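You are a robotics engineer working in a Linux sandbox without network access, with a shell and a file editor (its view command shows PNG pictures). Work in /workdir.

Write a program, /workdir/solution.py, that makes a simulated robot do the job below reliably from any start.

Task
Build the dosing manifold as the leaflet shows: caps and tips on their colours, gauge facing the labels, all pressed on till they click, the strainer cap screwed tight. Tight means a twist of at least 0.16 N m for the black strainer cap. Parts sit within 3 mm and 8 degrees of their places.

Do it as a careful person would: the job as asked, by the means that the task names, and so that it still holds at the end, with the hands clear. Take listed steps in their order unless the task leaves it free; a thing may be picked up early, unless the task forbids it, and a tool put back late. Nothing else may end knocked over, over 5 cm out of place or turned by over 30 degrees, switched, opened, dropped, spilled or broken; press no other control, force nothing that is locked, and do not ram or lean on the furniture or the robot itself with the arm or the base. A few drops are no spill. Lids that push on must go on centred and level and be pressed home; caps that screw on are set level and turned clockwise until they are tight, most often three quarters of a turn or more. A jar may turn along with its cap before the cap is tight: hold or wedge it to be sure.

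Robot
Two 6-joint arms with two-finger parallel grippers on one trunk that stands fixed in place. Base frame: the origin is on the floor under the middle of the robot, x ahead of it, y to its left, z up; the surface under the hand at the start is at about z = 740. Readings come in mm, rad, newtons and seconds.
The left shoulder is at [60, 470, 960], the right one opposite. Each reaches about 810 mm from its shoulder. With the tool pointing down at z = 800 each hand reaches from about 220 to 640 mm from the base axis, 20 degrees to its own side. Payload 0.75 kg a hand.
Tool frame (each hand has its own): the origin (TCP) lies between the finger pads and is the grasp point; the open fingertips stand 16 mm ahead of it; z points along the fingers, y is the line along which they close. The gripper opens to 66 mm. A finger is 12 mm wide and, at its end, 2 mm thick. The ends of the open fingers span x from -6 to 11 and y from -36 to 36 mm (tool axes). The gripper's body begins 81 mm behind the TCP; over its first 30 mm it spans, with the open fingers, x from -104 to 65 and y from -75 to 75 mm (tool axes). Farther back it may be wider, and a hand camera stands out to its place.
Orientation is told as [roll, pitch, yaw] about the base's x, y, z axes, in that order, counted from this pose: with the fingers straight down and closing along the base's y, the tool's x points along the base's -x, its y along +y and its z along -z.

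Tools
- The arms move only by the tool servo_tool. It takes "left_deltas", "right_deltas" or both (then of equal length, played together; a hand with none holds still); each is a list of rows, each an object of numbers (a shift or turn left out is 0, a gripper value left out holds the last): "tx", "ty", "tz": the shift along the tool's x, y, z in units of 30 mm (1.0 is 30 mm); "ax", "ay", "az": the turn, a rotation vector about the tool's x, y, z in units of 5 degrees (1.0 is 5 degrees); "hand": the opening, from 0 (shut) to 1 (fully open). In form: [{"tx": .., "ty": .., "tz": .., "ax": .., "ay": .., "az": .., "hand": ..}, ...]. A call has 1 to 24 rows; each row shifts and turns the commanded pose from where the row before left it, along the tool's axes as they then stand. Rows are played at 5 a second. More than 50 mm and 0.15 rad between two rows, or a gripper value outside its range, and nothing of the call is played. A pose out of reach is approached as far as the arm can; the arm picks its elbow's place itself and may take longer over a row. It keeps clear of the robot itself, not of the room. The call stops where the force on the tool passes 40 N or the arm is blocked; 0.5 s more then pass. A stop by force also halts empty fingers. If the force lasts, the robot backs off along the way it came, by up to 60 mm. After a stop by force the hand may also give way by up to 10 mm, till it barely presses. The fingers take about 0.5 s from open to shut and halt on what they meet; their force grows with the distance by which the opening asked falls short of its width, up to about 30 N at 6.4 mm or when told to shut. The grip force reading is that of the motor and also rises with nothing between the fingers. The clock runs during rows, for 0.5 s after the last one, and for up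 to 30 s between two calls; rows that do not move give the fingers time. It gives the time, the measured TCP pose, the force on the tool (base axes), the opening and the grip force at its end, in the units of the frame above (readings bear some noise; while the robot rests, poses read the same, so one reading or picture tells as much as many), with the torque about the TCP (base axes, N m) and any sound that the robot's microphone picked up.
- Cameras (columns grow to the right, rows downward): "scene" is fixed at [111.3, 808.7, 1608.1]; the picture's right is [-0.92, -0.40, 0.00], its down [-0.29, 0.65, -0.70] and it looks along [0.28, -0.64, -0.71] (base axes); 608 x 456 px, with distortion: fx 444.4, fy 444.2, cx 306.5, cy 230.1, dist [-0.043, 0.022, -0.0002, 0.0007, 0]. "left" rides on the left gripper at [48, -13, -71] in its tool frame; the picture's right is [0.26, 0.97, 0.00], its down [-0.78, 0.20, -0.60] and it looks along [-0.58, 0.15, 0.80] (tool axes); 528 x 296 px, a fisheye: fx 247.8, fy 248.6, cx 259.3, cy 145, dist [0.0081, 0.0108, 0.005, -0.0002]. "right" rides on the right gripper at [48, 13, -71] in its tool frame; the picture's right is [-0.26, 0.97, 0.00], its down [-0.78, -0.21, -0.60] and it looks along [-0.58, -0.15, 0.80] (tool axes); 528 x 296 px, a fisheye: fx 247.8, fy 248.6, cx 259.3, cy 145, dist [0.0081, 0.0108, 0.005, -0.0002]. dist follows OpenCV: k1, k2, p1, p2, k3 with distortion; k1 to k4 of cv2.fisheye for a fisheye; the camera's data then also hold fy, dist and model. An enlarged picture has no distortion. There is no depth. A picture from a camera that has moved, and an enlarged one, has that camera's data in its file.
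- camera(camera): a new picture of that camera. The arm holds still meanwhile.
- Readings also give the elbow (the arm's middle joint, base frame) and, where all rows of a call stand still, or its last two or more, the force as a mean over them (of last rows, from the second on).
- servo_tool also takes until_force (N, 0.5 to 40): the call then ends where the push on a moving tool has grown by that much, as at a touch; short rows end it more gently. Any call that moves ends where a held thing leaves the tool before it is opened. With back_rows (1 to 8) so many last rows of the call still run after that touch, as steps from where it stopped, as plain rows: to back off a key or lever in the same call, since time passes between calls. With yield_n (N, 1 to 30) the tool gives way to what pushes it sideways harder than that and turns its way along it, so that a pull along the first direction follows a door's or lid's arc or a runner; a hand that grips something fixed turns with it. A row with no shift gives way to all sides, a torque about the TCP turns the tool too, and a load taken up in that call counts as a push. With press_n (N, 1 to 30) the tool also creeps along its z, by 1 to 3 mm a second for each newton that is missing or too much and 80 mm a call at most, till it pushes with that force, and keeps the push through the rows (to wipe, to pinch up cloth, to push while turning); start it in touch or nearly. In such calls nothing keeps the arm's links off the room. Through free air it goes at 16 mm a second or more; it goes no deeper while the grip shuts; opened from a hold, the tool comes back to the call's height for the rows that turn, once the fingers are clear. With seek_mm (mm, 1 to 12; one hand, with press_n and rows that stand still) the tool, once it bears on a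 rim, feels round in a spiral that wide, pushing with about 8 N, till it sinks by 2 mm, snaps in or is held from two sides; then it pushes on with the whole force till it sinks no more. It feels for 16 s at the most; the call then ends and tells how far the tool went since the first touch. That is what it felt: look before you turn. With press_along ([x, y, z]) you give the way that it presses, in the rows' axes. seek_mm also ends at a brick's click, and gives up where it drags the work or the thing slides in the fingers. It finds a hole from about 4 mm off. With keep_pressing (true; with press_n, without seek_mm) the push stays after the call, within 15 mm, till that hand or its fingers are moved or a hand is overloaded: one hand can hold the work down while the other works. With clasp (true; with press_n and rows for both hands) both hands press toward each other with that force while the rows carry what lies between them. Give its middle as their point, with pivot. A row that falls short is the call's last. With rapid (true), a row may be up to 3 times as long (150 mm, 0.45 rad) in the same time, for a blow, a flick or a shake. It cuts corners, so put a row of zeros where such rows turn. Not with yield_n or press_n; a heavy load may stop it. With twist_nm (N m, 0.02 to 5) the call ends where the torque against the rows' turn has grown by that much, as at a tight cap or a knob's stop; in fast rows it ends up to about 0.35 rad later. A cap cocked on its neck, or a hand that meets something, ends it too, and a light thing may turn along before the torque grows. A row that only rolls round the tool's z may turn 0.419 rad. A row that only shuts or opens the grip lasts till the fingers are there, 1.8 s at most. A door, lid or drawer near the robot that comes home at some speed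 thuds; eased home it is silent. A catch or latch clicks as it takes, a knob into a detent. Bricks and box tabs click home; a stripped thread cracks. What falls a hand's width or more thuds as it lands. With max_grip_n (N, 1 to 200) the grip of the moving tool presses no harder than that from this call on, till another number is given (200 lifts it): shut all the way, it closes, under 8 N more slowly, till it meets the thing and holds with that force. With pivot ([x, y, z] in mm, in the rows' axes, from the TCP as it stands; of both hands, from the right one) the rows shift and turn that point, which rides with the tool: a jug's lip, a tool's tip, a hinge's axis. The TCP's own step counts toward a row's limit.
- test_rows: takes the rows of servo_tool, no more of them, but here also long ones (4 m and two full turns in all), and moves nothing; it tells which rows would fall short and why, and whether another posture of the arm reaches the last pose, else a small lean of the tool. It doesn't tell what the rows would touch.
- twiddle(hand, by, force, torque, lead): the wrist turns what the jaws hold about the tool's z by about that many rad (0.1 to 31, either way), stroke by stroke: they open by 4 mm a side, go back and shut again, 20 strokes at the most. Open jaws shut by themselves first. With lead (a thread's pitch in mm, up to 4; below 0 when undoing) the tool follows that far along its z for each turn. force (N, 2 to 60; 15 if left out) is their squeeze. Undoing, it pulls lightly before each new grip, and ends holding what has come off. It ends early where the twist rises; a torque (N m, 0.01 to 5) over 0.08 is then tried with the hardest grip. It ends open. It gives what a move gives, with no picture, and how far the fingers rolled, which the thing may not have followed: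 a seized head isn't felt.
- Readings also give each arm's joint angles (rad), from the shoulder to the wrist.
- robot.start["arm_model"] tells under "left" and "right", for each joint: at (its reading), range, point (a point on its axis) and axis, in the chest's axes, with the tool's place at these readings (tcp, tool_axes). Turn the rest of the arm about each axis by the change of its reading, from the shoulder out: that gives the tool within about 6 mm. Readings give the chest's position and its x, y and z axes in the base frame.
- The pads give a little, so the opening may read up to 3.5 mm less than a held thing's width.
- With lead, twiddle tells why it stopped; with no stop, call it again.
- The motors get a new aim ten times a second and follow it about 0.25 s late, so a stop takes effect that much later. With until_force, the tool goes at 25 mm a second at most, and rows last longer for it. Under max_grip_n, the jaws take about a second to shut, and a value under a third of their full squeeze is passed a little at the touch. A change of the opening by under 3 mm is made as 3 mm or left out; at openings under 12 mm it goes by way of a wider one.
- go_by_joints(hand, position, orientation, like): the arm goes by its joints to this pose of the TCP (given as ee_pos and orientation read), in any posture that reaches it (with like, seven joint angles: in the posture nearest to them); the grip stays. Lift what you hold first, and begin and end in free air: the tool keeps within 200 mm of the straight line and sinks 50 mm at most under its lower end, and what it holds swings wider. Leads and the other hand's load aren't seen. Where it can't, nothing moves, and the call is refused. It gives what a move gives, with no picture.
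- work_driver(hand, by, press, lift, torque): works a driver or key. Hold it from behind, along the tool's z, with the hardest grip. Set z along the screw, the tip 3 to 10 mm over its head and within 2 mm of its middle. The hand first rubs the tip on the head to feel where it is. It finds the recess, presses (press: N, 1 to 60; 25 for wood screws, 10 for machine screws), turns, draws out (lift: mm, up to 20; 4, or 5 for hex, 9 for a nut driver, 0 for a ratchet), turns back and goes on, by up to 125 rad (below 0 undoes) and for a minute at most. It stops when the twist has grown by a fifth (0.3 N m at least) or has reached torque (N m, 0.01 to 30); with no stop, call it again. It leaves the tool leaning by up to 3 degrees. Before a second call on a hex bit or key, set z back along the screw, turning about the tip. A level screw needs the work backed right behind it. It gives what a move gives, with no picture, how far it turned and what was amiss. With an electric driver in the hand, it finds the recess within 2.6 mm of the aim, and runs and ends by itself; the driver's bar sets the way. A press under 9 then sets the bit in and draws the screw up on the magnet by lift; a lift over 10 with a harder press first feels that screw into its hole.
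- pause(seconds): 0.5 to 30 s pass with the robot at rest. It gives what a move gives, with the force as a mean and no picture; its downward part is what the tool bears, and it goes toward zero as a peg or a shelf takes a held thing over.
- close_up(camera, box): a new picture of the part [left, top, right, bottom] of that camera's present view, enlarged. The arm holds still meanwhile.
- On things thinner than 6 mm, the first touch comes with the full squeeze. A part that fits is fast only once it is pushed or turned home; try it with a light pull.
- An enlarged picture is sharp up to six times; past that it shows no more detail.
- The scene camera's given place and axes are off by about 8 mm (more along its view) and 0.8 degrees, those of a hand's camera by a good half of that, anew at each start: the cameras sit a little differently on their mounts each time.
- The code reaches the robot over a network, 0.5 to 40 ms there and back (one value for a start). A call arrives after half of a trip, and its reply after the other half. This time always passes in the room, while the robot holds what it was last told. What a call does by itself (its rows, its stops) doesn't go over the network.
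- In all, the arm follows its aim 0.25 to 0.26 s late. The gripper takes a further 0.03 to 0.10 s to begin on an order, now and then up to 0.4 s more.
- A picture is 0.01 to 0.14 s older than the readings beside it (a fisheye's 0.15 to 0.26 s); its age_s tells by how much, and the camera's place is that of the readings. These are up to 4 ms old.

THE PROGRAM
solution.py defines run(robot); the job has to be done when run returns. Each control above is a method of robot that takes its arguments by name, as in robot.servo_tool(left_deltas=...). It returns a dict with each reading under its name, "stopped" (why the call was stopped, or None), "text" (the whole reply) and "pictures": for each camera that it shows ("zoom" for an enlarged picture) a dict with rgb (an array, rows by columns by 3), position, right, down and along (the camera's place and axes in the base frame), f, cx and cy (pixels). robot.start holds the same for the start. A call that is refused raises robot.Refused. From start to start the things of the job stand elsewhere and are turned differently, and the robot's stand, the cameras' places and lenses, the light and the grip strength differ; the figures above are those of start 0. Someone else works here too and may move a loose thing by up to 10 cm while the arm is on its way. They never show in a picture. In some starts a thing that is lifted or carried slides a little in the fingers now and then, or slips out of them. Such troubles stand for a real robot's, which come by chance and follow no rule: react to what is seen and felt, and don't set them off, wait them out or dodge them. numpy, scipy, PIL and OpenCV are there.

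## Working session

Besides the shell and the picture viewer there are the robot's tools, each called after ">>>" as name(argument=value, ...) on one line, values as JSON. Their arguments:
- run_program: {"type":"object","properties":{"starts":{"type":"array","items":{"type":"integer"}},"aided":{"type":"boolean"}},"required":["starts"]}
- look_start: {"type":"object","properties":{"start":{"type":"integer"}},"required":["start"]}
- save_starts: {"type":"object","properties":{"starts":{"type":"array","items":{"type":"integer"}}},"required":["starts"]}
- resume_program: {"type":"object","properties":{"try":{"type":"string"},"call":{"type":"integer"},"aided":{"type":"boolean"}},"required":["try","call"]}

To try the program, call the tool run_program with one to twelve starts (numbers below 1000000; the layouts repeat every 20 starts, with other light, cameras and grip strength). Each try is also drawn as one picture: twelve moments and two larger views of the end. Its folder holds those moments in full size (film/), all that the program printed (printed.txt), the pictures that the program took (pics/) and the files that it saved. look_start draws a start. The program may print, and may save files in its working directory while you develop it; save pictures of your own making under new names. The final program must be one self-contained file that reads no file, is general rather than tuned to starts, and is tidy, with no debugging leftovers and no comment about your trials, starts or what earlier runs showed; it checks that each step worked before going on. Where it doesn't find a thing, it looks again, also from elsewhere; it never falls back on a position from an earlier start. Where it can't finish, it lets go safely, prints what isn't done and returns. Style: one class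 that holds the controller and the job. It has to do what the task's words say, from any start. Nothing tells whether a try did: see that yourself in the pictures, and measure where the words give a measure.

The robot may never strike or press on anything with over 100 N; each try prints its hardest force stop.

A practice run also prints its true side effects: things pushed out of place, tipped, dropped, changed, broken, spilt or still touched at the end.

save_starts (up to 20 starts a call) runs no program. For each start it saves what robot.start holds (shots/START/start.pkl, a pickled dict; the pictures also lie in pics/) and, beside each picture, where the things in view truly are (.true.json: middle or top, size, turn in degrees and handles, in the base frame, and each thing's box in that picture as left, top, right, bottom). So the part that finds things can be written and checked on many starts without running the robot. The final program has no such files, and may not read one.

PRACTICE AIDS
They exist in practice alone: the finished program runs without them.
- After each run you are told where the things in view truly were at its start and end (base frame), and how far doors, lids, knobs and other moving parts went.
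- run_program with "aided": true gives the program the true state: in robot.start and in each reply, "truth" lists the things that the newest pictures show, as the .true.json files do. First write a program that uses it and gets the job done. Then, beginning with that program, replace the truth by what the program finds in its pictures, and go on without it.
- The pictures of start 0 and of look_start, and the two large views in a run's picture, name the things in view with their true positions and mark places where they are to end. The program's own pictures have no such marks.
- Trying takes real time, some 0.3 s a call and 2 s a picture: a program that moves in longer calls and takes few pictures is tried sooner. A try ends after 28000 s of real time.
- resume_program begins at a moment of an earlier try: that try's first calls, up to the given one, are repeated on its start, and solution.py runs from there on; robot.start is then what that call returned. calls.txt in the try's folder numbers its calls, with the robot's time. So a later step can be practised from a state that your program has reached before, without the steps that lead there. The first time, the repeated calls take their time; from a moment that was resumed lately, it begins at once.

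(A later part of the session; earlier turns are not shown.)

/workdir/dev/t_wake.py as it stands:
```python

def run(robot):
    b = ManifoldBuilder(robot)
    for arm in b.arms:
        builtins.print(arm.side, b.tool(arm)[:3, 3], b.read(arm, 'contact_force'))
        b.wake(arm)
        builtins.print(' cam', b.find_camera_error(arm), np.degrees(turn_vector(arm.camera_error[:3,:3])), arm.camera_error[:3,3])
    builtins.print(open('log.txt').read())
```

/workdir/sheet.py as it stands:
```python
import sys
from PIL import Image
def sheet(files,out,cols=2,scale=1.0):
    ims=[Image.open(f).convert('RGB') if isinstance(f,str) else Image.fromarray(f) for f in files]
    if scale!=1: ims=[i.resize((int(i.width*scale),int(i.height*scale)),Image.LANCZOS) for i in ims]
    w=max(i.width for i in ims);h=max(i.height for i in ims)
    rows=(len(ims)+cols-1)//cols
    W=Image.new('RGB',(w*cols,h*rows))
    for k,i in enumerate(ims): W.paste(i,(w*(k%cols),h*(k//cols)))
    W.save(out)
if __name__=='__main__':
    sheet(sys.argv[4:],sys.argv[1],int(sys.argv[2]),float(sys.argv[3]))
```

>>> run_program(starts=[60,61,62,63,64,65,66,67,68,69])

```text
start 60: the program ran to its end; ended at 1477 s after 979 calls; force stops 0; side effects: none; picture: runs/038_start60/film.png
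truly, at the start (base frame, mm): white venturi insert middle [615.0, 205.0, 766.0], turned -90.0 degrees; white venturi insert middle [615.0, 140.0, 766.0], turned -90.0 degrees; white venturi insert middle [615.0, -270.0, 766.0], turned -90.0 degrees; white venturi insert middle [615.0, -335.0, 766.0], turned -90.0 degrees; steel mesh strainer middle [625.0, 60.0, 766.0], turned -90.0 degrees; red valve cap middle [450.0, -275.0, 770.0], turned -90.0 degrees; red metering tip middle [525.0, 220.0, 763.0], turned -90.0 degrees; yellow valve cap middle [450.0, 145.0, 770.0], turned -90.0 degrees; yellow metering tip middle [525.0, -350.0, 763.0], turned -90.0 degrees; blue valve cap middle [450.0, -350.0, 770.0], turned -90.0 degrees; blue metering tip middle [525.0, 150.0, 763.0], turned -90.0 degrees; green valve cap middle [450.0, 220.0, 770.0], turned -90.0 degrees; green metering tip middle [525.0, -280.0, 763.0], turned -90.0 degrees; black strainer cap middle [625.0, -65.0, 769.0], turned -90.0 degrees; pressure gauge middle [625.0, -185.0, 784.0], turned -90.0 degrees; manifold block middle [490.0, -62.0, 780.0], turned -90.0 degrees
truly, at the end (base frame, mm): white venturi insert middle [512.0, -7.0, 808.0], turned -116.0 degrees; white venturi insert middle [513.0, -63.0, 809.0], turned -87.0 degrees; steel mesh strainer middle [466.0, 47.0, 806.0], turned -111.0 degrees; red valve cap middle [512.0, -8.0, 811.0], turned -54.0 degrees; red metering tip middle [466.0, -8.0, 807.0], turned -110.0 degrees; yellow valve cap middle [512.0, -64.0, 811.0], turned -125.0 degrees; yellow metering tip middle [466.0, -64.0, 807.0], turned -65.0 degrees; blue valve cap middle [513.0, -120.0, 811.0], turned -71.0 degrees; blue metering tip middle [467.0, -120.0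, 807.0], turned -132.0 degrees; green valve cap middle [513.0, -176.0, 811.0], turned -145.0 degrees; green metering tip middle [467.0, -176.0, 807.0], turned -78.0 degrees; black strainer cap middle [465.0, 48.0, 809.0], turned -64.0 degrees; pressure gauge middle [511.0, 48.0, 828.0], turned -91.0 degrees; teal work t-shirt middle [561.0, 394.0, 786.0], its own corners (two of the hem, then the upper outer ends) [[604.0, 492.0, 742.0], [585.0, 460.0, 741.0], [521.0, 490.0, 770.0], [536.0, 490.0, 744.0]], the middle of its top edge [539.0, 335.0, 819.0], 12% lying open; manifold block middle [489.0, -61.0, 780.0], turned -90.0 degrees; orange towel middle [542.0, -520.0, 763.0], its own corners [[518.0, -564.0, 743.0], [651.0, -635.0, 751.0], [655.0, -569.0, 765.0], [405.0, -508.0, 743.0]], 26% lying open
The manifold is built.

start 61: the program ran to its end; ended at 1518 s after 1010 calls; force stops 0; side effects: none; picture: runs/038_start61/film.png
truly, at the start (base frame, mm): white venturi insert middle [615.0, 205.0, 766.0], turned -90.0 degrees; white venturi insert middle [615.0, 140.0, 766.0], turned -90.0 degrees; white venturi insert middle [615.0, -270.0, 766.0], turned -90.0 degrees; white venturi insert middle [615.0, -335.0, 766.0], turned -90.0 degrees; steel mesh strainer middle [625.0, 60.0, 766.0], turned -90.0 degrees; red valve cap middle [450.0, -275.0, 770.0], turned -90.0 degrees; red metering tip middle [525.0, 220.0, 763.0], turned -90.0 degrees; yellow valve cap middle [450.0, 145.0, 770.0], turned -90.0 degrees; yellow metering tip middle [525.0, -350.0, 763.0], turned -90.0 degrees; blue valve cap middle [450.0, -350.0, 770.0], turned -90.0 degrees; blue metering tip middle [525.0, 150.0, 763.0], turned -90.0 degrees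; green valve cap middle [450.0, 220.0, 770.0], turned -90.0 degrees; green metering tip middle [525.0, -280.0, 763.0], turned -90.0 degrees; black strainer cap middle [625.0, -65.0, 769.0], turned -90.0 degrees; pressure gauge middle [625.0, -185.0, 784.0], turned -90.0 degrees; manifold block middle [490.0, -62.0, 780.0], turned -90.0 degrees
truly, at the end (base frame, mm): white venturi insert middle [512.0, -8.0, 809.0], turned -115.0 degrees; white venturi insert middle [512.0, -64.0, 808.0], turned -112.0 degrees; steel mesh strainer middle [467.0, 47.0, 806.0], turned -98.0 degrees; red valve cap middle [513.0, -9.0, 811.0], turned -67.0 degrees; red metering tip middle [467.0, -9.0, 807.0], turned -110.0 degrees; yellow valve cap middle [513.0, -65.0, 811.0], turned -126.0 degrees; yellow metering tip middle [467.0, -65.0, 807.0], turned -62.0 degrees; blue valve cap middle [513.0, -121.0, 811.0], turned -68.0 degrees; blue metering tip middle [467.0, -121.0, 807.0], turned -133.0 degrees; green valve cap middle [513.0, -177.0, 811.0], turned -139.0 degrees; green metering tip middle [467.0, -177.0, 807.0], turned -73.0 degrees; black strainer cap middle [466.0, 47.0, 809.0], turned -98.0 degrees; pressure gauge middle [512.0, 47.0, 828.0], turned -90.0 degrees; teal work t-shirt middle [561.0, 394.0, 786.0], its own corners (two of the hem, then the upper outer ends) [[604.0, 492.0, 742.0], [585.0, 460.0, 741.0], [521.0, 491.0, 770.0], [535.0, 490.0, 744.0]], the middle of its top edge [539.0, 335.0, 819.0], 12% lying open; manifold block middle [490.0, -62.0, 780.0], turned -90.0 degrees; orange towel middle [542.0, -519.0, 763.0], its own corners [[518.0, -563.0, 743.0], [651.0, -635.0, 751.0], [655.0, -569.0, 765.0], [405.0, -508.0, 743.0]], 26% lying open
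The manifold is built.

start 62: the program ran to its end; ended at 1423 s after 931 calls; force stops 3, the hardest at 41 N; side effects: none; picture: runs/038_start62/film.png
truly, at the start (base frame, mm): white venturi insert middle [615.0, 205.0, 766.0], turned -90.0 degrees; white venturi insert middle [615.0, 140.0, 766.0], turned -90.0 degrees; white venturi insert middle [615.0, -270.0, 766.0], turned -90.0 degrees; white venturi insert middle [615.0, -335.0, 766.0], turned -90.0 degrees; steel mesh strainer middle [625.0, 60.0, 766.0], turned -90.0 degrees; red valve cap middle [450.0, -275.0, 770.0], turned -90.0 degrees; red metering tip middle [525.0, 220.0, 763.0], turned -90.0 degrees; yellow valve cap middle [450.0, 145.0, 770.0], turned -90.0 degrees; yellow metering tip middle [525.0, -350.0, 763.0], turned -90.0 degrees; blue valve cap middle [450.0, -350.0, 770.0], turned -90.0 degrees; blue metering tip middle [525.0, 150.0, 763.0], turned -90.0 degrees; green valve cap middle [450.0, 220.0, 770.0], turned -90.0 degrees; green metering tip middle [525.0, -280.0, 763.0], turned -90.0 degrees; black strainer cap middle [625.0, -65.0, 769.0], turned -90.0 degrees; pressure gauge middle [625.0, -185.0, 784.0], turned -90.0 degrees; manifold block middle [490.0, -62.0, 780.0], turned -90.0 degrees
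truly, at the end (base frame, mm): white venturi insert middle [511.0, -7.0, 809.0], turned -114.0 degrees; white venturi insert middle [512.0, -63.0, 809.0], turned -107.0 degrees; steel mesh strainer middle [466.0, 48.0, 806.0], turned -101.0 degrees; red valve cap middle [512.0, -8.0, 811.0], turned -71.0 degrees; red metering tip middle [466.0, -8.0, 807.0], turned -106.0 degrees; yellow valve cap middle [512.0, -64.0, 811.0], turned -124.0 degrees; yellow metering tip middle [466.0, -64.0, 807.0], turned -64.0 degrees; blue valve cap middle [512.0, -120.0, 811.0], turned -71.0 degrees; blue metering tip middle [466.0, -120.0, 807.0], turned -77.0 degrees; green valve cap middle [512.0, -176.0, 811.0], turned -143.0 degrees; green metering tip middle [466.0, -176.0, 807.0], turned -76.0 degrees; black strainer cap middle [465.0, 48.0, 809.0], turned -87.0 degrees; pressure gauge middle [511.0, 48.0, 828.0], turned -91.0 degrees; teal work t-shirt middle [561.0, 394.0, 786.0], its own corners (two of the hem, then the upper outer ends) [[604.0, 492.0, 742.0], [585.0, 460.0, 741.0], [521.0, 490.0, 770.0], [536.0, 490.0, 744.0]], the middle of its top edge [539.0, 335.0, 819.0], 12% lying open; manifold block middle [489.0, -61.0, 780.0], turned -90.0 degrees; orange towel middle [542.0, -520.0, 763.0], its own corners [[518.0, -564.0, 743.0], [651.0, -635.0, 751.0], [655.0, -569.0, 765.0], [405.0, -508.0, 743.0]], 26% lying open
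The manifold is built.

start 63: the program ran to its end; ended at 1440 s after 936 calls; force stops 2, the hardest at 63 N; side effects: none; picture: runs/038_start63/film.png
truly, at the start (base frame, mm): white venturi insert middle [615.0, 205.0, 766.0], turned -90.0 degrees; white venturi insert middle [615.0, 140.0, 766.0], turned -90.0 degrees; white venturi insert middle [615.0, -270.0, 766.0], turned -90.0 degrees; white venturi insert middle [615.0, -335.0, 766.0], turned -90.0 degrees; steel mesh strainer middle [625.0, 60.0, 766.0], turned -90.0 degrees; red valve cap middle [450.0, -275.0, 770.0], turned -90.0 degrees; red metering tip middle [525.0, 220.0, 763.0], turned -90.0 degrees; yellow valve cap middle [450.0, 145.0, 770.0], turned -90.0 degrees; yellow metering tip middle [525.0, -350.0, 763.0], turned -90.0 degrees; blue valve cap middle [450.0, -350.0, 770.0], turned -90.0 degrees; blue metering tip middle [525.0, 150.0, 763.0], turned -90.0 degrees; green valve cap middle [450.0, 220.0, 770.0], turned -90.0 degrees; green metering tip middle [525.0, -280.0, 763.0], turned -90.0 degrees; black strainer cap middle [625.0, -65.0, 769.0], turned -90.0 degrees; pressure gauge middle [625.0, -185.0, 784.0], turned -90.0 degrees; orange towel middle [542.0, -520.0, 763.0], its own corners [[518.0, -564.0, 743.0], [651.0, -635.0, 751.0], [655.0, -569.0, 765.0], [405.0, -508.0, 743.0]], 26% lying open
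truly, at the end (base frame, mm): white venturi insert middle [511.0, -8.0, 809.0], turned -114.0 degrees; white venturi insert middle [512.0, -64.0, 809.0], turned -120.0 degrees; steel mesh strainer middle [465.0, 47.0, 806.0], turned -101.0 degrees; red valve cap middle [512.0, -8.0, 811.0], turned -54.0 degrees; red metering tip middle [466.0, -8.0, 807.0], turned -113.0 degrees; yellow valve cap middle [512.0, -64.0, 811.0], turned -126.0 degrees; yellow metering tip middle [466.0, -64.0, 807.0], turned -66.0 degrees; blue valve cap middle [512.0, -120.0, 811.0], turned -68.0 degrees; blue metering tip middle [466.0, -120.0, 807.0], turned -77.0 degrees; green valve cap middle [513.0, -176.0, 811.0], turned -142.0 degrees; green metering tip middle [467.0, -176.0, 807.0], turned -76.0 degrees; black strainer cap middle [465.0, 48.0, 809.0], turned -81.0 degrees; pressure gauge middle [511.0, 48.0, 828.0], turned -90.0 degrees; teal work t-shirt middle [561.0, 394.0, 786.0], its own corners (two of the hem, then the upper outer ends) [[604.0, 492.0, 742.0], [585.0, 460.0, 741.0], [521.0, 490.0, 770.0], [536.0, 490.0, 744.0]], the middle of its top edge [539.0, 335.0, 819.0], 12% lying open; manifold block middle [489.0, -61.0, 780.0], turned -90.0 degrees; orange towel middle [542.0, -520.0, 763.0], its own corners [[518.0, -564.0, 743.0], [651.0, -635.0, 751.0], [655.0, -569.0, 765.0], [405.0, -508.0, 743.0]], 26% lying open
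Setback with the first look round: the left arm was stopped: stopped in row 4 (left hand): the force on the tool passed its limit at 47 N (the readings are from after the stop); the commanded pose is now the measured one.
Setback with the first look round: the left arm was stopped: stopped in row 4 (left hand): the force on the tool passed its limit at 63 N (the readings are from after the stop); the commanded pose is now the measured one.
The manifold is built.

start 64: the program ran to its end; ended at 1567 s after 1013 calls; force stops 1, the hardest at 40 N; side effects: none; picture: runs/038_start64/film.png
truly, at the start (base frame, mm): white venturi insert middle [615.0, 205.0, 766.0], turned -90.0 degrees; white venturi insert middle [615.0, 140.0, 766.0], turned -90.0 degrees; white venturi insert middle [615.0, -270.0, 766.0], turned -90.0 degrees; white venturi insert middle [615.0, -335.0, 766.0], turned -90.0 degrees; steel mesh strainer middle [625.0, 60.0, 766.0], turned -90.0 degrees; red valve cap middle [450.0, -275.0, 770.0], turned -90.0 degrees; red metering tip middle [525.0, 220.0, 763.0], turned -90.0 degrees; yellow valve cap middle [450.0, 145.0, 770.0], turned -90.0 degrees; yellow metering tip middle [525.0, -350.0, 763.0], turned -90.0 degrees; blue valve cap middle [450.0, -350.0, 770.0], turned -90.0 degrees; blue metering tip middle [525.0, 150.0, 763.0], turned -90.0 degrees; green valve cap middle [450.0, 220.0, 770.0], turned -90.0 degrees; green metering tip middle [525.0, -280.0, 763.0], turned -90.0 degrees; black strainer cap middle [625.0, -65.0, 769.0], turned -90.0 degrees; pressure gauge middle [625.0, -185.0, 784.0], turned -90.0 degrees; manifold block middle [490.0, -62.0, 780.0], turned -90.0 degrees
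truly, at the end (base frame, mm): white venturi insert middle [511.0, -7.0, 809.0], turned -114.0 degrees; red valve cap middle [511.0, -7.0, 811.0], turned -86.0 degrees; red metering tip middle [465.0, -8.0, 807.0], turned -110.0 degrees; yellow valve cap middle [512.0, -63.0, 811.0], turned -128.0 degrees; yellow metering tip middle [466.0, -64.0, 807.0], turned -63.0 degrees; blue valve cap middle [512.0, -119.0, 811.0], turned -69.0 degrees; blue metering tip middle [466.0, -120.0, 807.0], turned -163.0 degrees; green valve cap middle [512.0, -175.0, 811.0], turned -140.0 degrees; green metering tip middle [466.0, -176.0, 808.0], turned -75.0 degrees; black strainer cap middle [465.0, 48.0, 809.0], turned -44.0 degrees; pressure gauge middle [511.0, 49.0, 828.0], turned -89.0 degrees; teal work t-shirt middle [561.0, 394.0, 786.0], its own corners (two of the hem, then the upper outer ends) [[604.0, 492.0, 742.0], [585.0, 460.0, 741.0], [521.0, 490.0, 770.0], [536.0, 490.0, 744.0]], the middle of its top edge [539.0, 335.0, 819.0], 12% lying open; manifold block middle [489.0, -61.0, 780.0], turned -90.0 degrees; orange towel middle [542.0, -520.0, 763.0], its own corners [[518.0, -564.0, 743.0], [651.0, -635.0, 751.0], [655.0, -569.0, 765.0], [405.0, -508.0, 743.0]], 26% lying open; dosing manifold kit board middle [540.0, -65.0, 751.0], turned -90.0 degrees
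The manifold is built.

start 65: the program ran to its end; ended at 1506 s after 988 calls; force stops 0; side effects: none; picture: runs/038_start65/film.png
truly, at the start (base frame, mm): white venturi insert middle [615.0, 205.0, 766.0], turned -90.0 degrees; white venturi insert middle [615.0, 140.0, 766.0], turned -90.0 degrees; white venturi insert middle [615.0, -270.0, 766.0], turned -90.0 degrees; white venturi insert middle [615.0, -335.0, 766.0], turned -90.0 degrees; steel mesh strainer middle [625.0, 60.0, 766.0], turned -90.0 degrees; red valve cap middle [450.0, -275.0, 770.0], turned -90.0 degrees; red metering tip middle [525.0, 220.0, 763.0], turned -90.0 degrees; yellow valve cap middle [450.0, 145.0, 770.0], turned -90.0 degrees; yellow metering tip middle [525.0, -350.0, 763.0], turned -90.0 degrees; blue valve cap middle [450.0, -350.0, 770.0], turned -90.0 degrees; blue metering tip middle [525.0, 150.0, 763.0], turned -90.0 degrees; green valve cap middle [450.0, 220.0, 770.0], turned -90.0 degrees; green metering tip middle [525.0, -280.0, 763.0], turned -90.0 degrees; black strainer cap middle [625.0, -65.0, 769.0], turned -90.0 degrees; pressure gauge middle [625.0, -185.0, 784.0], turned -90.0 degrees; manifold block middle [490.0, -62.0, 780.0], turned -90.0 degrees
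truly, at the end (base frame, mm): white venturi insert middle [511.0, -8.0, 809.0], turned -113.0 degrees; white venturi insert middle [512.0, -64.0, 809.0], turned -109.0 degrees; steel mesh strainer middle [466.0, 47.0, 806.0], turned -100.0 degrees; red valve cap middle [512.0, -8.0, 811.0], turned -46.0 degrees; red metering tip middle [466.0, -8.0, 807.0], turned -112.0 degrees; yellow valve cap middle [512.0, -64.0, 811.0], turned -129.0 degrees; yellow metering tip middle [466.0, -64.0, 807.0], turned -64.0 degrees; blue valve cap middle [512.0, -120.0, 811.0], turned -70.0 degrees; blue metering tip middle [466.0, -120.0, 807.0], turned -130.0 degrees; green valve cap middle [513.0, -176.0, 811.0], turned -141.0 degrees; green metering tip middle [467.0, -176.0, 807.0], turned -75.0 degrees; black strainer cap middle [466.0, 48.0, 809.0], turned -99.0 degrees; pressure gauge middle [512.0, 48.0, 828.0], turned -91.0 degrees; manifold block middle [489.0, -61.0, 780.0], turned -90.0 degrees; teal work t-shirt middle [561.0, 394.0, 786.0], its own corners (two of the hem, then the upper outer ends) [[604.0, 492.0, 742.0], [585.0, 460.0, 741.0], [521.0, 491.0, 770.0], [535.0, 490.0, 744.0]], the middle of its top edge [539.0, 335.0, 819.0], 12% lying open; orange towel middle [542.0, -519.0, 763.0], its own corners [[518.0, -563.0, 743.0], [651.0, -635.0, 751.0], [655.0, -569.0, 765.0], [405.0, -508.0, 743.0]], 26% lying open
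The manifold is built.

start 66: the program ran to its end; ended at 1699 s after 1088 calls; force stops 0; side effects: none; picture: runs/038_start66/film.png
truly, at the start (base frame, mm): white venturi insert middle [615.0, 205.0, 766.0], turned -90.0 degrees; white venturi insert middle [615.0, 140.0, 766.0], turned -90.0 degrees; white venturi insert middle [615.0, -270.0, 766.0], turned -90.0 degrees; white venturi insert middle [615.0, -335.0, 766.0], turned -90.0 degrees; steel mesh strainer middle [625.0, 60.0, 766.0], turned -90.0 degrees; red valve cap middle [450.0, -275.0, 770.0], turned -90.0 degrees; red metering tip middle [525.0, 220.0, 763.0], turned -90.0 degrees; yellow valve cap middle [450.0, 145.0, 770.0], turned -90.0 degrees; yellow metering tip middle [525.0, -350.0, 763.0], turned -90.0 degrees; blue valve cap middle [450.0, -350.0, 770.0], turned -90.0 degrees; blue metering tip middle [525.0, 150.0, 763.0], turned -90.0 degrees; green valve cap middle [450.0, 220.0, 770.0], turned -90.0 degrees; green metering tip middle [525.0, -280.0, 763.0], turned -90.0 degrees; black strainer cap middle [625.0, -65.0, 769.0], turned -90.0 degrees; pressure gauge middle [625.0, -185.0, 784.0], turned -90.0 degrees; manifold block middle [490.0, -62.0, 780.0], turned -90.0 degrees
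truly, at the end (base frame, mm): white venturi insert middle [511.0, -8.0, 809.0], turned -115.0 degrees; white venturi insert middle [511.0, -64.0, 809.0], turned -113.0 degrees; steel mesh strainer middle [466.0, 47.0, 806.0], turned -104.0 degrees; red valve cap middle [512.0, -8.0, 811.0], turned -54.0 degrees; red metering tip middle [466.0, -9.0, 807.0], turned -111.0 degrees; yellow valve cap middle [512.0, -64.0, 811.0], turned -126.0 degrees; yellow metering tip middle [466.0, -65.0, 807.0], turned -22.0 degrees; blue valve cap middle [512.0, -120.0, 811.0], turned -67.0 degrees; blue metering tip middle [466.0, -121.0, 807.0], turned -133.0 degrees; green valve cap middle [513.0, -176.0, 811.0], turned -142.0 degrees; green metering tip middle [467.0, -177.0, 807.0], turned -74.0 degrees; black strainer cap middle [466.0, 47.0, 809.0], turned -102.0 degrees; pressure gauge middle [512.0, 48.0, 828.0], turned -89.0 degrees; teal work t-shirt middle [561.0, 394.0, 786.0], its own corners (two of the hem, then the upper outer ends) [[604.0, 492.0, 742.0], [585.0, 460.0, 741.0], [521.0, 490.0, 770.0], [536.0, 490.0, 744.0]], the middle of its top edge [539.0, 335.0, 819.0], 12% lying open; manifold block middle [489.0, -62.0, 780.0], turned -90.0 degrees; orange towel middle [542.0, -520.0, 763.0], its own corners [[518.0, -564.0, 743.0], [651.0, -635.0, 751.0], [655.0, -569.0, 765.0], [405.0, -508.0, 743.0]], 26% lying open
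The manifold is built.

start 67: the program ran to its end; ended at 1503 s after 962 calls; force stops 0; side effects: none; picture: runs/038_start67/film.png
truly, at the start (base frame, mm): white venturi insert middle [615.0, 205.0, 766.0], turned -90.0 degrees; white venturi insert middle [615.0, 140.0, 766.0], turned -90.0 degrees; white venturi insert middle [615.0, -270.0, 766.0], turned -90.0 degrees; white venturi insert middle [615.0, -335.0, 766.0], turned -90.0 degrees; steel mesh strainer middle [625.0, 60.0, 766.0], turned -90.0 degrees; red valve cap middle [450.0, -275.0, 770.0], turned -90.0 degrees; red metering tip middle [525.0, 220.0, 763.0], turned -90.0 degrees; yellow valve cap middle [450.0, 145.0, 770.0], turned -90.0 degrees; yellow metering tip middle [525.0, -350.0, 763.0], turned -90.0 degrees; blue valve cap middle [450.0, -350.0, 770.0], turned -90.0 degrees; blue metering tip middle [525.0, 150.0, 763.0], turned -90.0 degrees; green valve cap middle [450.0, 220.0, 770.0], turned -90.0 degrees; green metering tip middle [525.0, -280.0, 763.0], turned -90.0 degrees; black strainer cap middle [625.0, -65.0, 769.0], turned -90.0 degrees; pressure gauge middle [625.0, -185.0, 784.0], turned -90.0 degrees; orange towel middle [542.0, -520.0, 763.0], its own corners [[518.0, -564.0, 743.0], [651.0, -635.0, 751.0], [655.0, -569.0, 765.0], [405.0, -508.0, 743.0]], 26% lying open
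truly, at the end (base frame, mm): white venturi insert middle [511.0, -8.0, 808.0], turned -114.0 degrees; white venturi insert middle [512.0, -64.0, 809.0], turned -109.0 degrees; steel mesh strainer middle [467.0, 47.0, 806.0], turned -102.0 degrees; red valve cap middle [512.0, -8.0, 811.0], turned -49.0 degrees; red metering tip middle [466.0, -9.0, 807.0], turned -108.0 degrees; yellow valve cap middle [512.0, -64.0, 811.0], turned -125.0 degrees; blue valve cap middle [513.0, -120.0, 811.0], turned -71.0 degrees; blue metering tip middle [467.0, -121.0, 807.0], turned -78.0 degrees; green valve cap middle [513.0, -176.0, 811.0], turned -150.0 degrees; green metering tip middle [467.0, -177.0, 807.0], turned -77.0 degrees; black strainer cap middle [466.0, 47.0, 809.0], turned -32.0 degrees; pressure gauge middle [512.0, 48.0, 828.0], turned -89.0 degrees; teal work t-shirt middle [561.0, 394.0, 786.0], its own corners (two of the hem, then the upper outer ends) [[604.0, 492.0, 742.0], [585.0, 460.0, 741.0], [521.0, 490.0, 770.0], [536.0, 490.0, 744.0]], the middle of its top edge [539.0, 335.0, 819.0], 12% lying open; manifold block middle [489.0, -61.0, 780.0], turned -90.0 degrees; orange towel middle [542.0, -520.0, 763.0], its own corners [[518.0, -564.0, 743.0], [651.0, -635.0, 751.0], [655.0, -569.0, 765.0], [405.0, -508.0, 743.0]], 26% lying open; dosing manifold kit board middle [540.0, -65.0, 751.0], turned -90.0 degrees
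The manifold is built.

start 68: the program ran to its end; ended at 1564 s after 1029 calls; force stops 0; side effects: none; picture: runs/038_start68/film.png
truly, at the start (base frame, mm): white venturi insert middle [615.0, 205.0, 766.0], turned -90.0 degrees; white venturi insert middle [615.0, 140.0, 766.0], turned -90.0 degrees; white venturi insert middle [615.0, -270.0, 766.0], turned -90.0 degrees; white venturi insert middle [615.0, -335.0, 766.0], turned -90.0 degrees; steel mesh strainer middle [625.0, 60.0, 766.0], turned -90.0 degrees; red valve cap middle [450.0, -275.0, 770.0], turned -90.0 degrees; red metering tip middle [525.0, 220.0, 763.0], turned -90.0 degrees; yellow valve cap middle [450.0, 145.0, 770.0], turned -90.0 degrees; yellow metering tip middle [525.0, -350.0, 763.0], turned -90.0 degrees; blue valve cap middle [450.0, -350.0, 770.0], turned -90.0 degrees; blue metering tip middle [525.0, 150.0, 763.0], turned -90.0 degrees; green valve cap middle [450.0, 220.0, 770.0], turned -90.0 degrees; green metering tip middle [525.0, -280.0, 763.0], turned -90.0 degrees; black strainer cap middle [625.0, -65.0, 769.0], turned -90.0 degrees; pressure gauge middle [625.0, -185.0, 784.0], turned -90.0 degrees; manifold block middle [490.0, -62.0, 780.0], turned -90.0 degrees
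truly, at the end (base frame, mm): white venturi insert middle [512.0, -8.0, 809.0], turned -114.0 degrees; white venturi insert middle [512.0, -64.0, 809.0], turned -111.0 degrees; steel mesh strainer middle [467.0, 48.0, 806.0], turned -104.0 degrees; red valve cap middle [512.0, -8.0, 811.0], turned -66.0 degrees; red metering tip middle [466.0, -8.0, 807.0], turned -111.0 degrees; yellow valve cap middle [512.0, -64.0, 811.0], turned -126.0 degrees; yellow metering tip middle [466.0, -64.0, 807.0], turned -62.0 degrees; blue valve cap middle [513.0, -120.0, 811.0], turned -72.0 degrees; blue metering tip middle [467.0, -120.0, 807.0], turned -81.0 degrees; green valve cap middle [513.0, -176.0, 811.0], turned -139.0 degrees; green metering tip middle [467.0, -176.0, 807.0], turned -74.0 degrees; black strainer cap middle [466.0, 48.0, 809.0], turned -44.0 degrees; pressure gauge middle [512.0, 48.0, 828.0], turned -89.0 degrees; teal work t-shirt middle [561.0, 394.0, 786.0], its own corners (two of the hem, then the upper outer ends) [[604.0, 492.0, 742.0], [585.0, 460.0, 741.0], [521.0, 491.0, 770.0], [535.0, 490.0, 744.0]], the middle of its top edge [539.0, 335.0, 819.0], 12% lying open; manifold block middle [489.0, -61.0, 780.0], turned -90.0 degrees; orange towel middle [542.0, -519.0, 763.0], its own corners [[518.0, -563.0, 743.0], [651.0, -635.0, 751.0], [655.0, -569.0, 765.0], [405.0, -508.0, 743.0]], 26% lying open
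The manifold is built.

start 69: the program ran to its end; ended at 1501 s after 1015 calls; force stops 0; side effects: none; picture: runs/038_start69/film.png
truly, at the start (base frame, mm): white venturi insert middle [615.0, 205.0, 766.0], turned -90.0 degrees; white venturi insert middle [615.0, 140.0, 766.0], turned -90.0 degrees; white venturi insert middle [615.0, -270.0, 766.0], turned -90.0 degrees; white venturi insert middle [615.0, -335.0, 766.0], turned -90.0 degrees; steel mesh strainer middle [625.0, 60.0, 766.0], turned -90.0 degrees; red valve cap middle [450.0, -275.0, 770.0], turned -90.0 degrees; red metering tip middle [525.0, 220.0, 763.0], turned -90.0 degrees; yellow valve cap middle [450.0, 145.0, 770.0], turned -90.0 degrees; yellow metering tip middle [525.0, -350.0, 763.0], turned -90.0 degrees; blue valve cap middle [450.0, -350.0, 770.0], turned -90.0 degrees; blue metering tip middle [525.0, 150.0, 763.0], turned -90.0 degrees; green valve cap middle [450.0, 220.0, 770.0], turned -90.0 degrees; green metering tip middle [525.0, -280.0, 763.0], turned -90.0 degrees; black strainer cap middle [625.0, -65.0, 769.0], turned -90.0 degrees; pressure gauge middle [625.0, -185.0, 784.0], turned -90.0 degrees; manifold block middle [490.0, -62.0, 780.0], turned -90.0 degrees
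truly, at the end (base frame, mm): white venturi insert middle [511.0, -7.0, 809.0], turned -116.0 degrees; white venturi insert middle [512.0, -63.0, 808.0], turned -109.0 degrees; steel mesh strainer middle [466.0, 48.0, 806.0], turned -105.0 degrees; red valve cap middle [512.0, -8.0, 811.0], turned -66.0 degrees; red metering tip middle [466.0, -8.0, 807.0], turned -112.0 degrees; yellow valve cap middle [512.0, -64.0, 811.0], turned -126.0 degrees; yellow metering tip middle [466.0, -64.0, 807.0], turned -63.0 degrees; blue valve cap middle [513.0, -120.0, 811.0], turned -70.0 degrees; blue metering tip middle [467.0, -120.0, 807.0], turned -76.0 degrees; green valve cap middle [513.0, -176.0, 811.0], turned -141.0 degrees; green metering tip middle [467.0, -176.0, 807.0], turned -75.0 degrees; black strainer cap middle [466.0, 48.0, 809.0], turned -57.0 degrees; pressure gauge middle [512.0, 48.0, 828.0], turned -89.0 degrees; teal work t-shirt middle [561.0, 394.0, 786.0], its own corners (two of the hem, then the upper outer ends) [[604.0, 492.0, 742.0], [585.0, 460.0, 741.0], [521.0, 490.0, 770.0], [536.0, 490.0, 744.0]], the middle of its top edge [539.0, 335.0, 819.0], 12% lying open; manifold block middle [489.0, -61.0, 780.0], turned -90.0 degrees; orange towel middle [542.0, -520.0, 763.0], its own corners [[518.0, -564.0, 743.0], [651.0, -635.0, 751.0], [655.0, -569.0, 765.0], [405.0, -508.0, 743.0]], 26% lying open
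The manifold is built.
```

```bash
cd /workdir/runs; head -60 038_start63/log.txt | cut -c1-260; echo; head -30 038_start63/calls.txt | cut -c1-200; for s in 62 64; do echo == $s; grep -n "stopped\|force on" 038_start$s/log.txt | cut -c1-330; done
```

```text
    move 3 l d 119  err [  0.7   0.0 -65.1] F [3.4 2.6 6.4] w 66.0 ["stopped in row 10 (left hand): the force on the tool changed by as much as was asked; the commanded pose now lies on the row's line, as far along as t"] 
    move 5 l d 244  err [ -0.7 234.0  -4.5] F [-6.8 -4.1 -7.3] w 66.0 ["stopped in row 5 (left hand): the force on the tool changed by as much as was asked; the commanded pose now lies on the row's line, as far along as th"] 
    move 7 l d 70  err [  2.7   2.4 -61.6] F [11.2  6.6  8.6] w 66.0 ["stopped in row 5 (left hand): the force on the tool changed by as much as was asked; the commanded pose now lies on the row's line, as far along as th"] 
    move 8 l d 236  err [ -1.2 234.5  -0.5] F [-6.1 -3.3 -7.0] w 66.0 ["stopped in row 4 (left hand): the force on the tool changed by as much as was asked; the commanded pose now lies on the row's line, as far along as th"] 
    move 10 l d 62  err [  1.8   2.0 -60.4] F [9.2 5.1 8.0] w 66.0 ["stopped in row 4 (left hand): the force on the tool changed by as much as was asked; the commanded pose now lies on the row's line, as far along as th"] 
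    move 11 l d 236  err [ -0.4 234.5  -2.7] F [-6.9 -2.9 -7.5] w 66.0 ["stopped in row 4 (left hand): the force on the tool changed by as much as was asked; the commanded pose now lies on the row's line, as far along as th"] 
    move 12 l d 63  err [  1.9   1.9 -61.9] F [9.5 7.2 7.6] w 66.0 ["stopped in row 4 (left hand): the force on the tool changed by as much as was asked; the commanded pose now lies on the row's line, as far along as th"] 
    move 14 l d 236  err [ -0.9 234.5  -1.4] F [-4.7 -2.7 -5.7] w 66.0 ["stopped in row 4 (left hand): the force on the tool changed by as much as was asked; the commanded pose now lies on the row's line, as far along as th"] 
    move 15 l d 63  err [  2.2   1.5 -62.1] F [10.9  5.4  8.1] w 66.0 ["stopped in row 4 (left hand): the force on the tool changed by as much as was asked; the commanded pose now lies on the row's line, as far along as th"] 
    move 17 l d 236  err [ -1.1 234.4  -1.8] F [-5.1 -3.2 -5.6] w 66.0 ["stopped in row 4 (left hand): the force on the tool changed by as much as was asked; the commanded pose now lies on the row's line, as far along as th"] 
    move 18 l d 64  err [  2.0   1.9 -63.4] F [10.9  6.9  6.9] w 66.0 ["stopped in row 4 (left hand): the force on the tool changed by as much as was asked; the commanded pose now lies on the row's line, as far along as th"] 
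    move 20 l d 236  err [ -0.6 234.2  -1.7] F [-5.3 -3.6 -4.2] w 66.0 ["stopped in row 4 (left hand): the force on the tool changed by as much as was asked; the commanded pose now lies on the row's line, as far along as th"] 
    move 21 l d 394  err [ 69.5 354.4 151.8] F [-7.7 -2.8 -9.5] w 66.0 ['stopped in row 4 (left hand): the force on the tool passed its limit at 47 N (the readings are from after the stop); the commanded pose is now the mea'] 
Setback with the first look round: the left arm was stopped: stopped in row 4 (left hand): the force on the tool passed its limit at 47 N (the readings are from after the stop); the commanded pose is now the measured one.
    move 22 l d 68  err [  3.2   1.6 -63.0] F [11.1  6.4  8.0] w 66.0 ["stopped in row 5 (left hand): the force on the tool changed by as much as was asked; the commanded pose now lies on the row's line, as far along as th"] 
    move 24 l d 236  err [ -1.0 234.5  -0.5] F [-4.6 -3.2 -5.0] w 66.0 ["stopped in row 4 (left hand): the force on the tool changed by as much as was asked; the commanded pose now lies on the row's line, as far along as th"] 
    move 25 l d 64  err [  2.2   1.7 -63.1] F [9.7 5.0 8.2] w 66.0 ["stopped in row 4 (left hand): the force on the tool changed by as much as was asked; the commanded pose now lies on the row's line, as far along as th"] 
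    move 27 l d 236  err [ -0.8 234.3  -1.4] F [-6.4 -2.0 -6.5] w 66.0 ["stopped in row 4 (left hand): the force on the tool changed by as much as was asked; the commanded pose now lies on the row's line, as far along as th"] 
    move 28 l d 64  err [  2.0   1.7 -63.5] F [8.5 5.5 6.2] w 66.0 ["stopped in row 4 (left hand): the force on the tool changed by as much as was asked; the commanded pose now lies on the row's line, as far along as th"] 
    move 30 l d 236  err [ -0.8 234.5  -1.8] F [-7.4 -4.4 -7.8] w 66.0 ["stopped in row 4 (left hand): the force on the tool changed by as much as was asked; the commanded pose now lies on the row's line, as far along as th"] 
    move 31 l d 65  err [  2.8   1.5 -66.3] F [12.5  6.2  7.9] w 66.0 ["stopped in row 4 (left hand): the force on the tool changed by as much as was asked; the commanded pose now lies on the row's line, as far along as th"] 
    move 32 l d 236  err [ -1.5 234.3  -0.1] F [-6.1 -2.7 -6.3] w 66.0 ["stopped in row 4 (left hand): the force on the tool changed by as much as was asked; the commanded pose now lies on the row's line, as far along as th"] 
    move 34 l d 66  err [  2.1   1.5 -65.7] F [10.1  6.2  7.1] w 66.0 ["stopped in row 4 (left hand): the force on the tool changed by as much as was asked; the commanded pose now lies on the row's line, as far along as th"] 
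    move 35 l d 236  err [ -0.4 234.0  -1.6] F [-3.9 -1.3 -3.9] w 66.0 ["stopped in row 4 (left hand): the force on the tool changed by as much as was asked; the commanded pose now lies on the row's line, as far along as th"] 
    move 36 l d 67  err [  1.7   2.0 -66.8] F [10.2  5.9  7.6] w 66.0 ["stopped in row 3 (left hand): the force on the tool changed by as much as was asked; the commanded pose now lies on the row's line, as far along as th"] 
    move 38 l d 236  err [ -0.3 234.1  -1.7] F [-6.6 -2.0 -5.9] w 66.0 ["stopped in row 4 (left hand): the force on the tool changed by as much as was asked; the commanded pose now lies on the row's line, as far along as th"] 
    move 39 l d 393  err [ 76.6 354.0 150.7] F [ 2.6  5.5 -5.8] w 66.0 ['stopped in row 4 (left hand): the force on the tool passed its limit at 63 N (the readings are from after the stop); the commanded pose is now the mea'] 
Setback with the first look round: the left arm was stopped: stopped in row 4 (left hand): the force on the tool passed its limit at 63 N (the readings are from after the stop); the commanded pose is now the measured one.
    move 40 l d 69  err [  1.9   1.3 -67.6] F [9.3 3.9 7.2] w 66.0 ["stopped in row 3 (left hand): the force on the tool changed by as much as was asked; the commanded pose now lies on the row's line, as far along as th"] 
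    move 42 l d 235  err [ -0.4 234.4  -0.9] F [-4.9 -2.6 -5.1] w 66.0 ["stopped in row 3 (left hand): the force on the tool changed by as much as was asked; the commanded pose now lies on the row's line, as far along as th"] 
    move 46 l d 68  err [ 0.4 -0.1 -1.5] F [-10.7  -4.7 -11.6] w 66.0  
    move 52 l d 423  err [-2.4 -0.1  0.4] F [ 1.0 -0.2  5.8] w 66.0  
      fit find_camera_error  [1] q 0.95 96 d [-0.2 -0.1 -0.1]
    move 57 r d 181  err [2.4 0.4 3.7] F [1.8 1.8 3.1] w 66.0  
      fit find_camera_error  [2] q 0.99 96 d [-0.6  0.2  0.7]
    move 61 r d 218  err [ 1.0 -1.3  1.4] F [-12.1 -10.6  -3.6] w 66.0  
      fit fit_manifold  [3] q 0.96 942 d [-0.9  0.2 -0.2]
      fit fit_manifold  [3] q 0.96 942 d [-0.0 -0.0  0.0]
      fit fit_manifold  [3] q 0.96 942 d [0.0 0.0 0.0]
    move 64 r d 65  err [ 0.8 -0.9  0.7] F [-10.7 -11.2  -2.3] w 66.0  
      fit fit_manifold  [4] q 0.95 923 d [-2.5 -0.0  6.4]
      fit fit_manifold  [4] q 0.95 922 d [-0.0 -0.0  0.0]
      fit fit_manifold  [4] q 0.95 923 d [-0.0  0.0 -0.0]
    move 68 r d 257  err [-0.3  1.4  0.7] F [ 9.1  5.9 -1.2] w 66.0  
    move 72 l d 334  err [ 0.8  2.6 -0.7] F [-16.5  20.7  -4.4] w 66.0  
      fit fit_manifold  [5] q 0.92 892 d [-2.6  1.0  4.2]
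      fit fit_manifold  [5] q 0.92 892 d [-0.0  0.0  0.0]
      fit fit_manifold  [5] q 0.92 892 d [-0.0 -0.0  0.0]
    move 77 l d 337  err [ 1.9 -1.1  0.3] F [ 8.6 -6.3 -1.8] w 66.0  
    move 80 r d 222  err [ 1.6 -2.4  0.4] F [-11.9 -10.1  -5.0] w 66.0  
      fit fit_manifold  [6, 7] q 0.94 1601 d [-1.3  0.5 -0.2]
    move 88 r d 163  err [-2.2  2.4 -0.4] F [12.2  5.1  1.2] w 66.0  
      fit fit_manifold  [8, 9] q 0.93 300 d [-2.7  0.3  1.5]
    move 97 r d 157  err [ 0.1 -0.3  0.2] F [3.0 1.1 0.1] w 66.0  
    move 101 l d 294  err [ 2.3  2.1 -2.0] F [-17.9  20.1  -6.8] w 66.0  
      fit fit_manifold  [10, 11] q 0.92 1287 d [ 2.1  0.5 -0.1]
    move 109 l d 135  err [-1.3 -0.5  0.4] F [12.8 -9.1  1.3] w 66.0  
      fit fit_manifold  [12, 13] q 0.93 312 d [ 1.4 -0.0 -1.3]
    move 118 l d 197  err [-0.5 -0.8 -0.0] F [ 8.9 -7.3  1.6] w 66.0  
    move 121 r d 133  err [-0.0  0.2 -0.2] F [-5.4 -8.2 -2.7] w 66.0  

1 3.3 s servo_tool
2 4.9 s servo_tool
3 6.6 s servo_tool
4 8.1 s servo_tool
5 9.5 s servo_tool
6 10.9 s servo_tool
7 12.3 s servo_tool
8 13.8 s servo_tool
9 15.2 s servo_tool
10 16.7 s servo_tool
11 18.0 s servo_tool
12 19.5 s servo_tool
13 20.8 s servo_tool
14 22.5 s servo_tool
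15 23.9 s servo_tool
16 25.2 s servo_tool
17 26.7 s servo_tool
18 28.1 s servo_tool
19 29.5 s servo_tool
20 30.9 s servo_tool
21 32.5 s servo_tool
22 33.8 s servo_tool
23 35.3 s servo_tool
24 36.5 s servo_tool
25 38.0 s servo_tool
26 39.2 s servo_tool
27 40.3 s servo_tool
28 41.6 s servo_tool
29 45.5 s servo_tool
30 50.9 s servo_tool
== 62
127:    move 207 l d 4 push 32 err [-1.2  2.8  1.6] F [ 10.8 -14.9   2.0] w 18.6 ['stopped in row 7 (left hand): the force on the tool passed its limit at 40 N (the readings are from after the stop); the commanded pose is now the mea'] [-3.8  0.7 -0.3]
128:    move 208 l d 4 push 32 err [-1.2  3.1  3.0] F [-0.6  1.0  0.2] w 18.6 ['stopped in row 5 (left hand): the force on the tool passed its limit at 41 N (the readings are from after the stop); the commanded pose is now the mea'] [-4.1  0.6 -0.2]
152:    move 245 r d 5 push 24 err [ 0.1 -3.9  3.5] F [-0.5 -0.5  3.1] w 8.1 ['stopped in row 4 (right hand): the force on the tool passed its limit at 41 N (the readings are from after the stop); the commanded pose is now the me'] [-0.3 -3.9  1.6]
== 64
134:    move 221 l d 3 push 36 err [0.2 1.3 3.2] F [-8.0 10.4 -0.2] w 18.7 ['stopped in row 4 (left hand): the force on the tool passed its limit at 40 N (the readings are from after the stop); the commanded pose is now the mea'] [-1.1  0.3  1.2]
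```

```bash
cd /workdir/dev; python summ.py '038_*' | cut -c1-260 | head -80
```

```text
038_start60 turn 1124 free max 0.11 end 0.10 0.07 0.22 0.27 0.36 0.33 
     STOP ; insert for the yellow socket 0.92 [-0.0  0.1  4.6] [-3.7 -3.0  0.0] 47; finish insert for the yellow socket; insert for the yellow socket 0.82 [-0.5  0.4  5.6] [-2.0 -2.8  0.0] 49
038_start61 turn 1155 free max 0.09 end -0.01 0.27 0.25 0.28 0.61 0.46 
038_start62 turn 1134 free max 0.12 end 0.10 0.23 0.32 0.14 0.21 0.34 
     STOP insert for the yellow socket left; STOP insert for the yellow socket left; insert for the yellow socket 0.83 [-0.1  0.1  3.4] [-4.2 -1.3  0.0] 45; finish insert for the yellow socket; insert for the yellow socket 0.87 [-0.4  0.4  4.9] [-2.6 -2.4  0.0
038_start63 turn 1140 free max 0.12 end 0.22 0.24 0.27 0.29 0.32 0.34 
     STOP ; STOP ; STOP ; STOP ; STOP ; STOP ; STOP ; STOP ; STOP ; STOP ; STOP ; STOP ; STOP ; Setback with the first look round: the left arm was stopped: stopped i; STOP ; STOP ; STOP ; STOP ; STOP ; STOP ; STOP ; STOP ; STOP ; STOP ; STOP ; STOP ; STOP ; S
038_start64 turn 1102 free max 0.11 end 0.08 0.29 0.30 0.32 0.28 0.49 
     STOP insert for the yellow socket left; LOCATE blue tip False [537.4 148.2 761.7]; again blue tip left
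038_start65 turn 1122 free max 0.13 end 0.06 -0.03 -0.03 0.14 0.32 0.36 
     STOP ; STOP 
038_start66 turn 1152 free max 0.14 end 0.06 0.07 0.06 0.03 0.34 0.34 
     LOCATE yellow tip False [ 522.6 -355.9  762.7]; again yellow tip right; MOVED yellow tip right[ 348.0 -179.1  746.5]; again yellow tip right
038_start67 turn 1127 free max 0.16 end 0.35 0.28 0.22 0.19 0.23 0.39 
     STOP ; LOCATE strainer cap True [350.0   0.0 750.8]
038_start68 turn 1146 free max 0.13 end 0.25 0.23 0.14 0.06 0.28 0.37 
     LOCATE blue cap False [ 450.3 -346.2  769.7]; MOVED blue cap right[ 481.1 -299.7  770.0]
038_start69 turn 1110 free max 0.12 end 0.05 0.08 0.22 0.34 0.28 0.37 
```

```bash
cd /workdir/runs; ls 038_start63 | head -20; ls 038_start63/film 038_start63/pics | head -40; sed -n 1,5p 038_start63/printed.txt; grep -n "" /workdir/dev/t_wake.py | head -40; head -3 038_start60/log.txt | cut -c1-300;  head -4 038_start65/log.txt | cut -c1-300; head -3 038_start67/log.txt | cut -c1-300
```

```text
calls.txt
ck_0066.pkl
ck_0110.pkl
ck_0153.pkl
ck_0195.pkl
ck_0240.pkl
ck_0275.pkl
ck_0345.pkl
ck_0378.pkl
ck_0438.pkl
ck_0472.pkl
ck_0512.pkl
ck_0547.pkl
ck_0597.pkl
ck_0635.pkl
ck_0897.pkl
film
film.png
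fits.pkl
log.txt
038_start63/film:
00_0s.png
01_46s.png
02_88s.png
03_163s.png
04_226s.png
05_352s.png
06_483s.png
07_707s.png
08_828s.png
09_1032s.png
10_1209s.png
11_1440s.png

038_start63/pics:
000_left.json
000_left.png
000_right.json
000_right.png
000_scene.json
000_scene.png
041_zoom.json
041_zoom.png
044_zoom.json
044_zoom.png
046_zoom.json
046_zoom.png
049_zoom.json
049_zoom.png
053_zoom.json
053_zoom.png
057_zoom.json
057_zoom.png
058_zoom.json
058_zoom.png
061_zoom.json
061_zoom.png
062_zoom.json
062_zoom.png
066_zoom.json
Setback with the first look round: the left arm was stopped: stopped in row 4 (left hand): the force on the tool passed its limit at 47 N (the readings are from after the stop); the commanded pose is now the measured one.
Setback with the first look round: the left arm was stopped: stopped in row 4 (left hand): the force on the tool passed its limit at 63 N (the readings are from after the stop); the commanded pose is now the measured one.
The manifold is built.
1:
2:def run(robot):
3:    b = ManifoldBuilder(robot)
4:    for arm in b.arms:
5:        builtins.print(arm.side, b.tool(arm)[:3, 3], b.read(arm, 'contact_force'))
6:        b.wake(arm)
7:        builtins.print(' cam', b.find_camera_error(arm), np.degrees(turn_vector(arm.camera_error[:3,:3])), arm.camera_error[:3,3])
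8:    builtins.print(open('log.txt').read())
    move 2 l d 66  err [  0.0   0.2 -48.6] F [7.4 4.5 7.4] w 66.0 ["stopped in row 4 (left hand): the force on the tool changed by as much as was asked; the commanded pose now lies on the row's line, as far along as th"] 
    move 13 l d 244  err [-0.2  3.2 -2.9] F [-8.8  1.0 -6.7] w 66.0  
    move 18 l d 219  err [ 2.2 -1.9  0.6] F [ 0.8 -0.6  5.1] w 66.0  
    move 4 l d 113  err [  0.3   0.2 -49.4] F [4.0 2.5 6.4] w 66.1 ["stopped in row 12 (left hand): the force on the tool changed by as much as was asked; the commanded pose now lies on the row's line, as far along as t"] 
    move 5 l d 244  err [  0.4 235.6  -4.4] F [-7.8 -4.3 -9.2] w 66.1 ["stopped in row 5 (left hand): the force on the tool changed by as much as was asked; the commanded pose now lies on the row's line, as far along as th"] 
    move 9 l d 54  err [ 1.5  0.5 -0.8] F [ -9.9  -6.8 -10.7] w 66.1  
    move 15 l d 424  err [ 0.0 -0.8  1.6] F [ 1.5 -0.7  4.7] w 66.1  
    move 4 l d 73  err [-0.5  1.0 -3.3] F [4.8 3.5 7.5] w 66.0 ["stopped in row 13 (left hand): the force on the tool changed by as much as was asked; the commanded pose now lies on the row's line, as far along as t"] 
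    move 10 l d 428  err [-1.1 -0.4 -2.2] F [ 1.8 -0.3  4.3] w 66.0  
      fit find_camera_error  [1] q 0.95 96 d [ 0.4 -0.5 -2.0]
```

>>> look_start(start=63)

```text
t: 0.0
left_ee_pos: [369.7, 663.5, 1050.9]
left_orientation: [0.002, -0.005, -0.004]
left_contact_force: [-0.2, 1.0, 0.7]
left_ft_torque: [0.09, -0.18, -0.01]
left_width: 66.0
left_gripper_force: 0.0
left_joint angles: [-0.559, 0.016, 0.0, 1.583, 0.0, 1.539, -0.562]
left_elbow: [115.0, 504.0, 1259.1]
right_ee_pos: [452.9, -370.5, 1016.1]
right_orientation: [-0.003, 0.014, 0.002]
right_contact_force: [-0.6, 0.8, -0.3]
right_ft_torque: [0.02, 0.01, 0.0]
right_width: 66.0
right_gripper_force: 0.1
right_joint angles: [0.248, 0.171, 0.0, 1.499, 0.0, 1.487, 0.246]
right_elbow: [166.0, -443.1, 1245.1]
chest position: [-0.3, -0.0, 960.2]
chest axes: [[1.0, 0.0, 0.0001], [0.0, 1.0, 0.0001], [-0.0001, -0.0001, 1.0]]
pictures: runs/039_start63/pics/000_scene.png, runs/039_start63/pics/000_right.png, runs/039_start63/pics/000_left.png
```

```bash
cd /workdir/runs; python ../sheet.py /tmp/s.png 2 1.3 039_start63/pics/000_scene.png 039_start63/pics/000_left.png 038_start63/film/00_0s.png 038_start63/film/01_46s.png
```

```text
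(no output)
```

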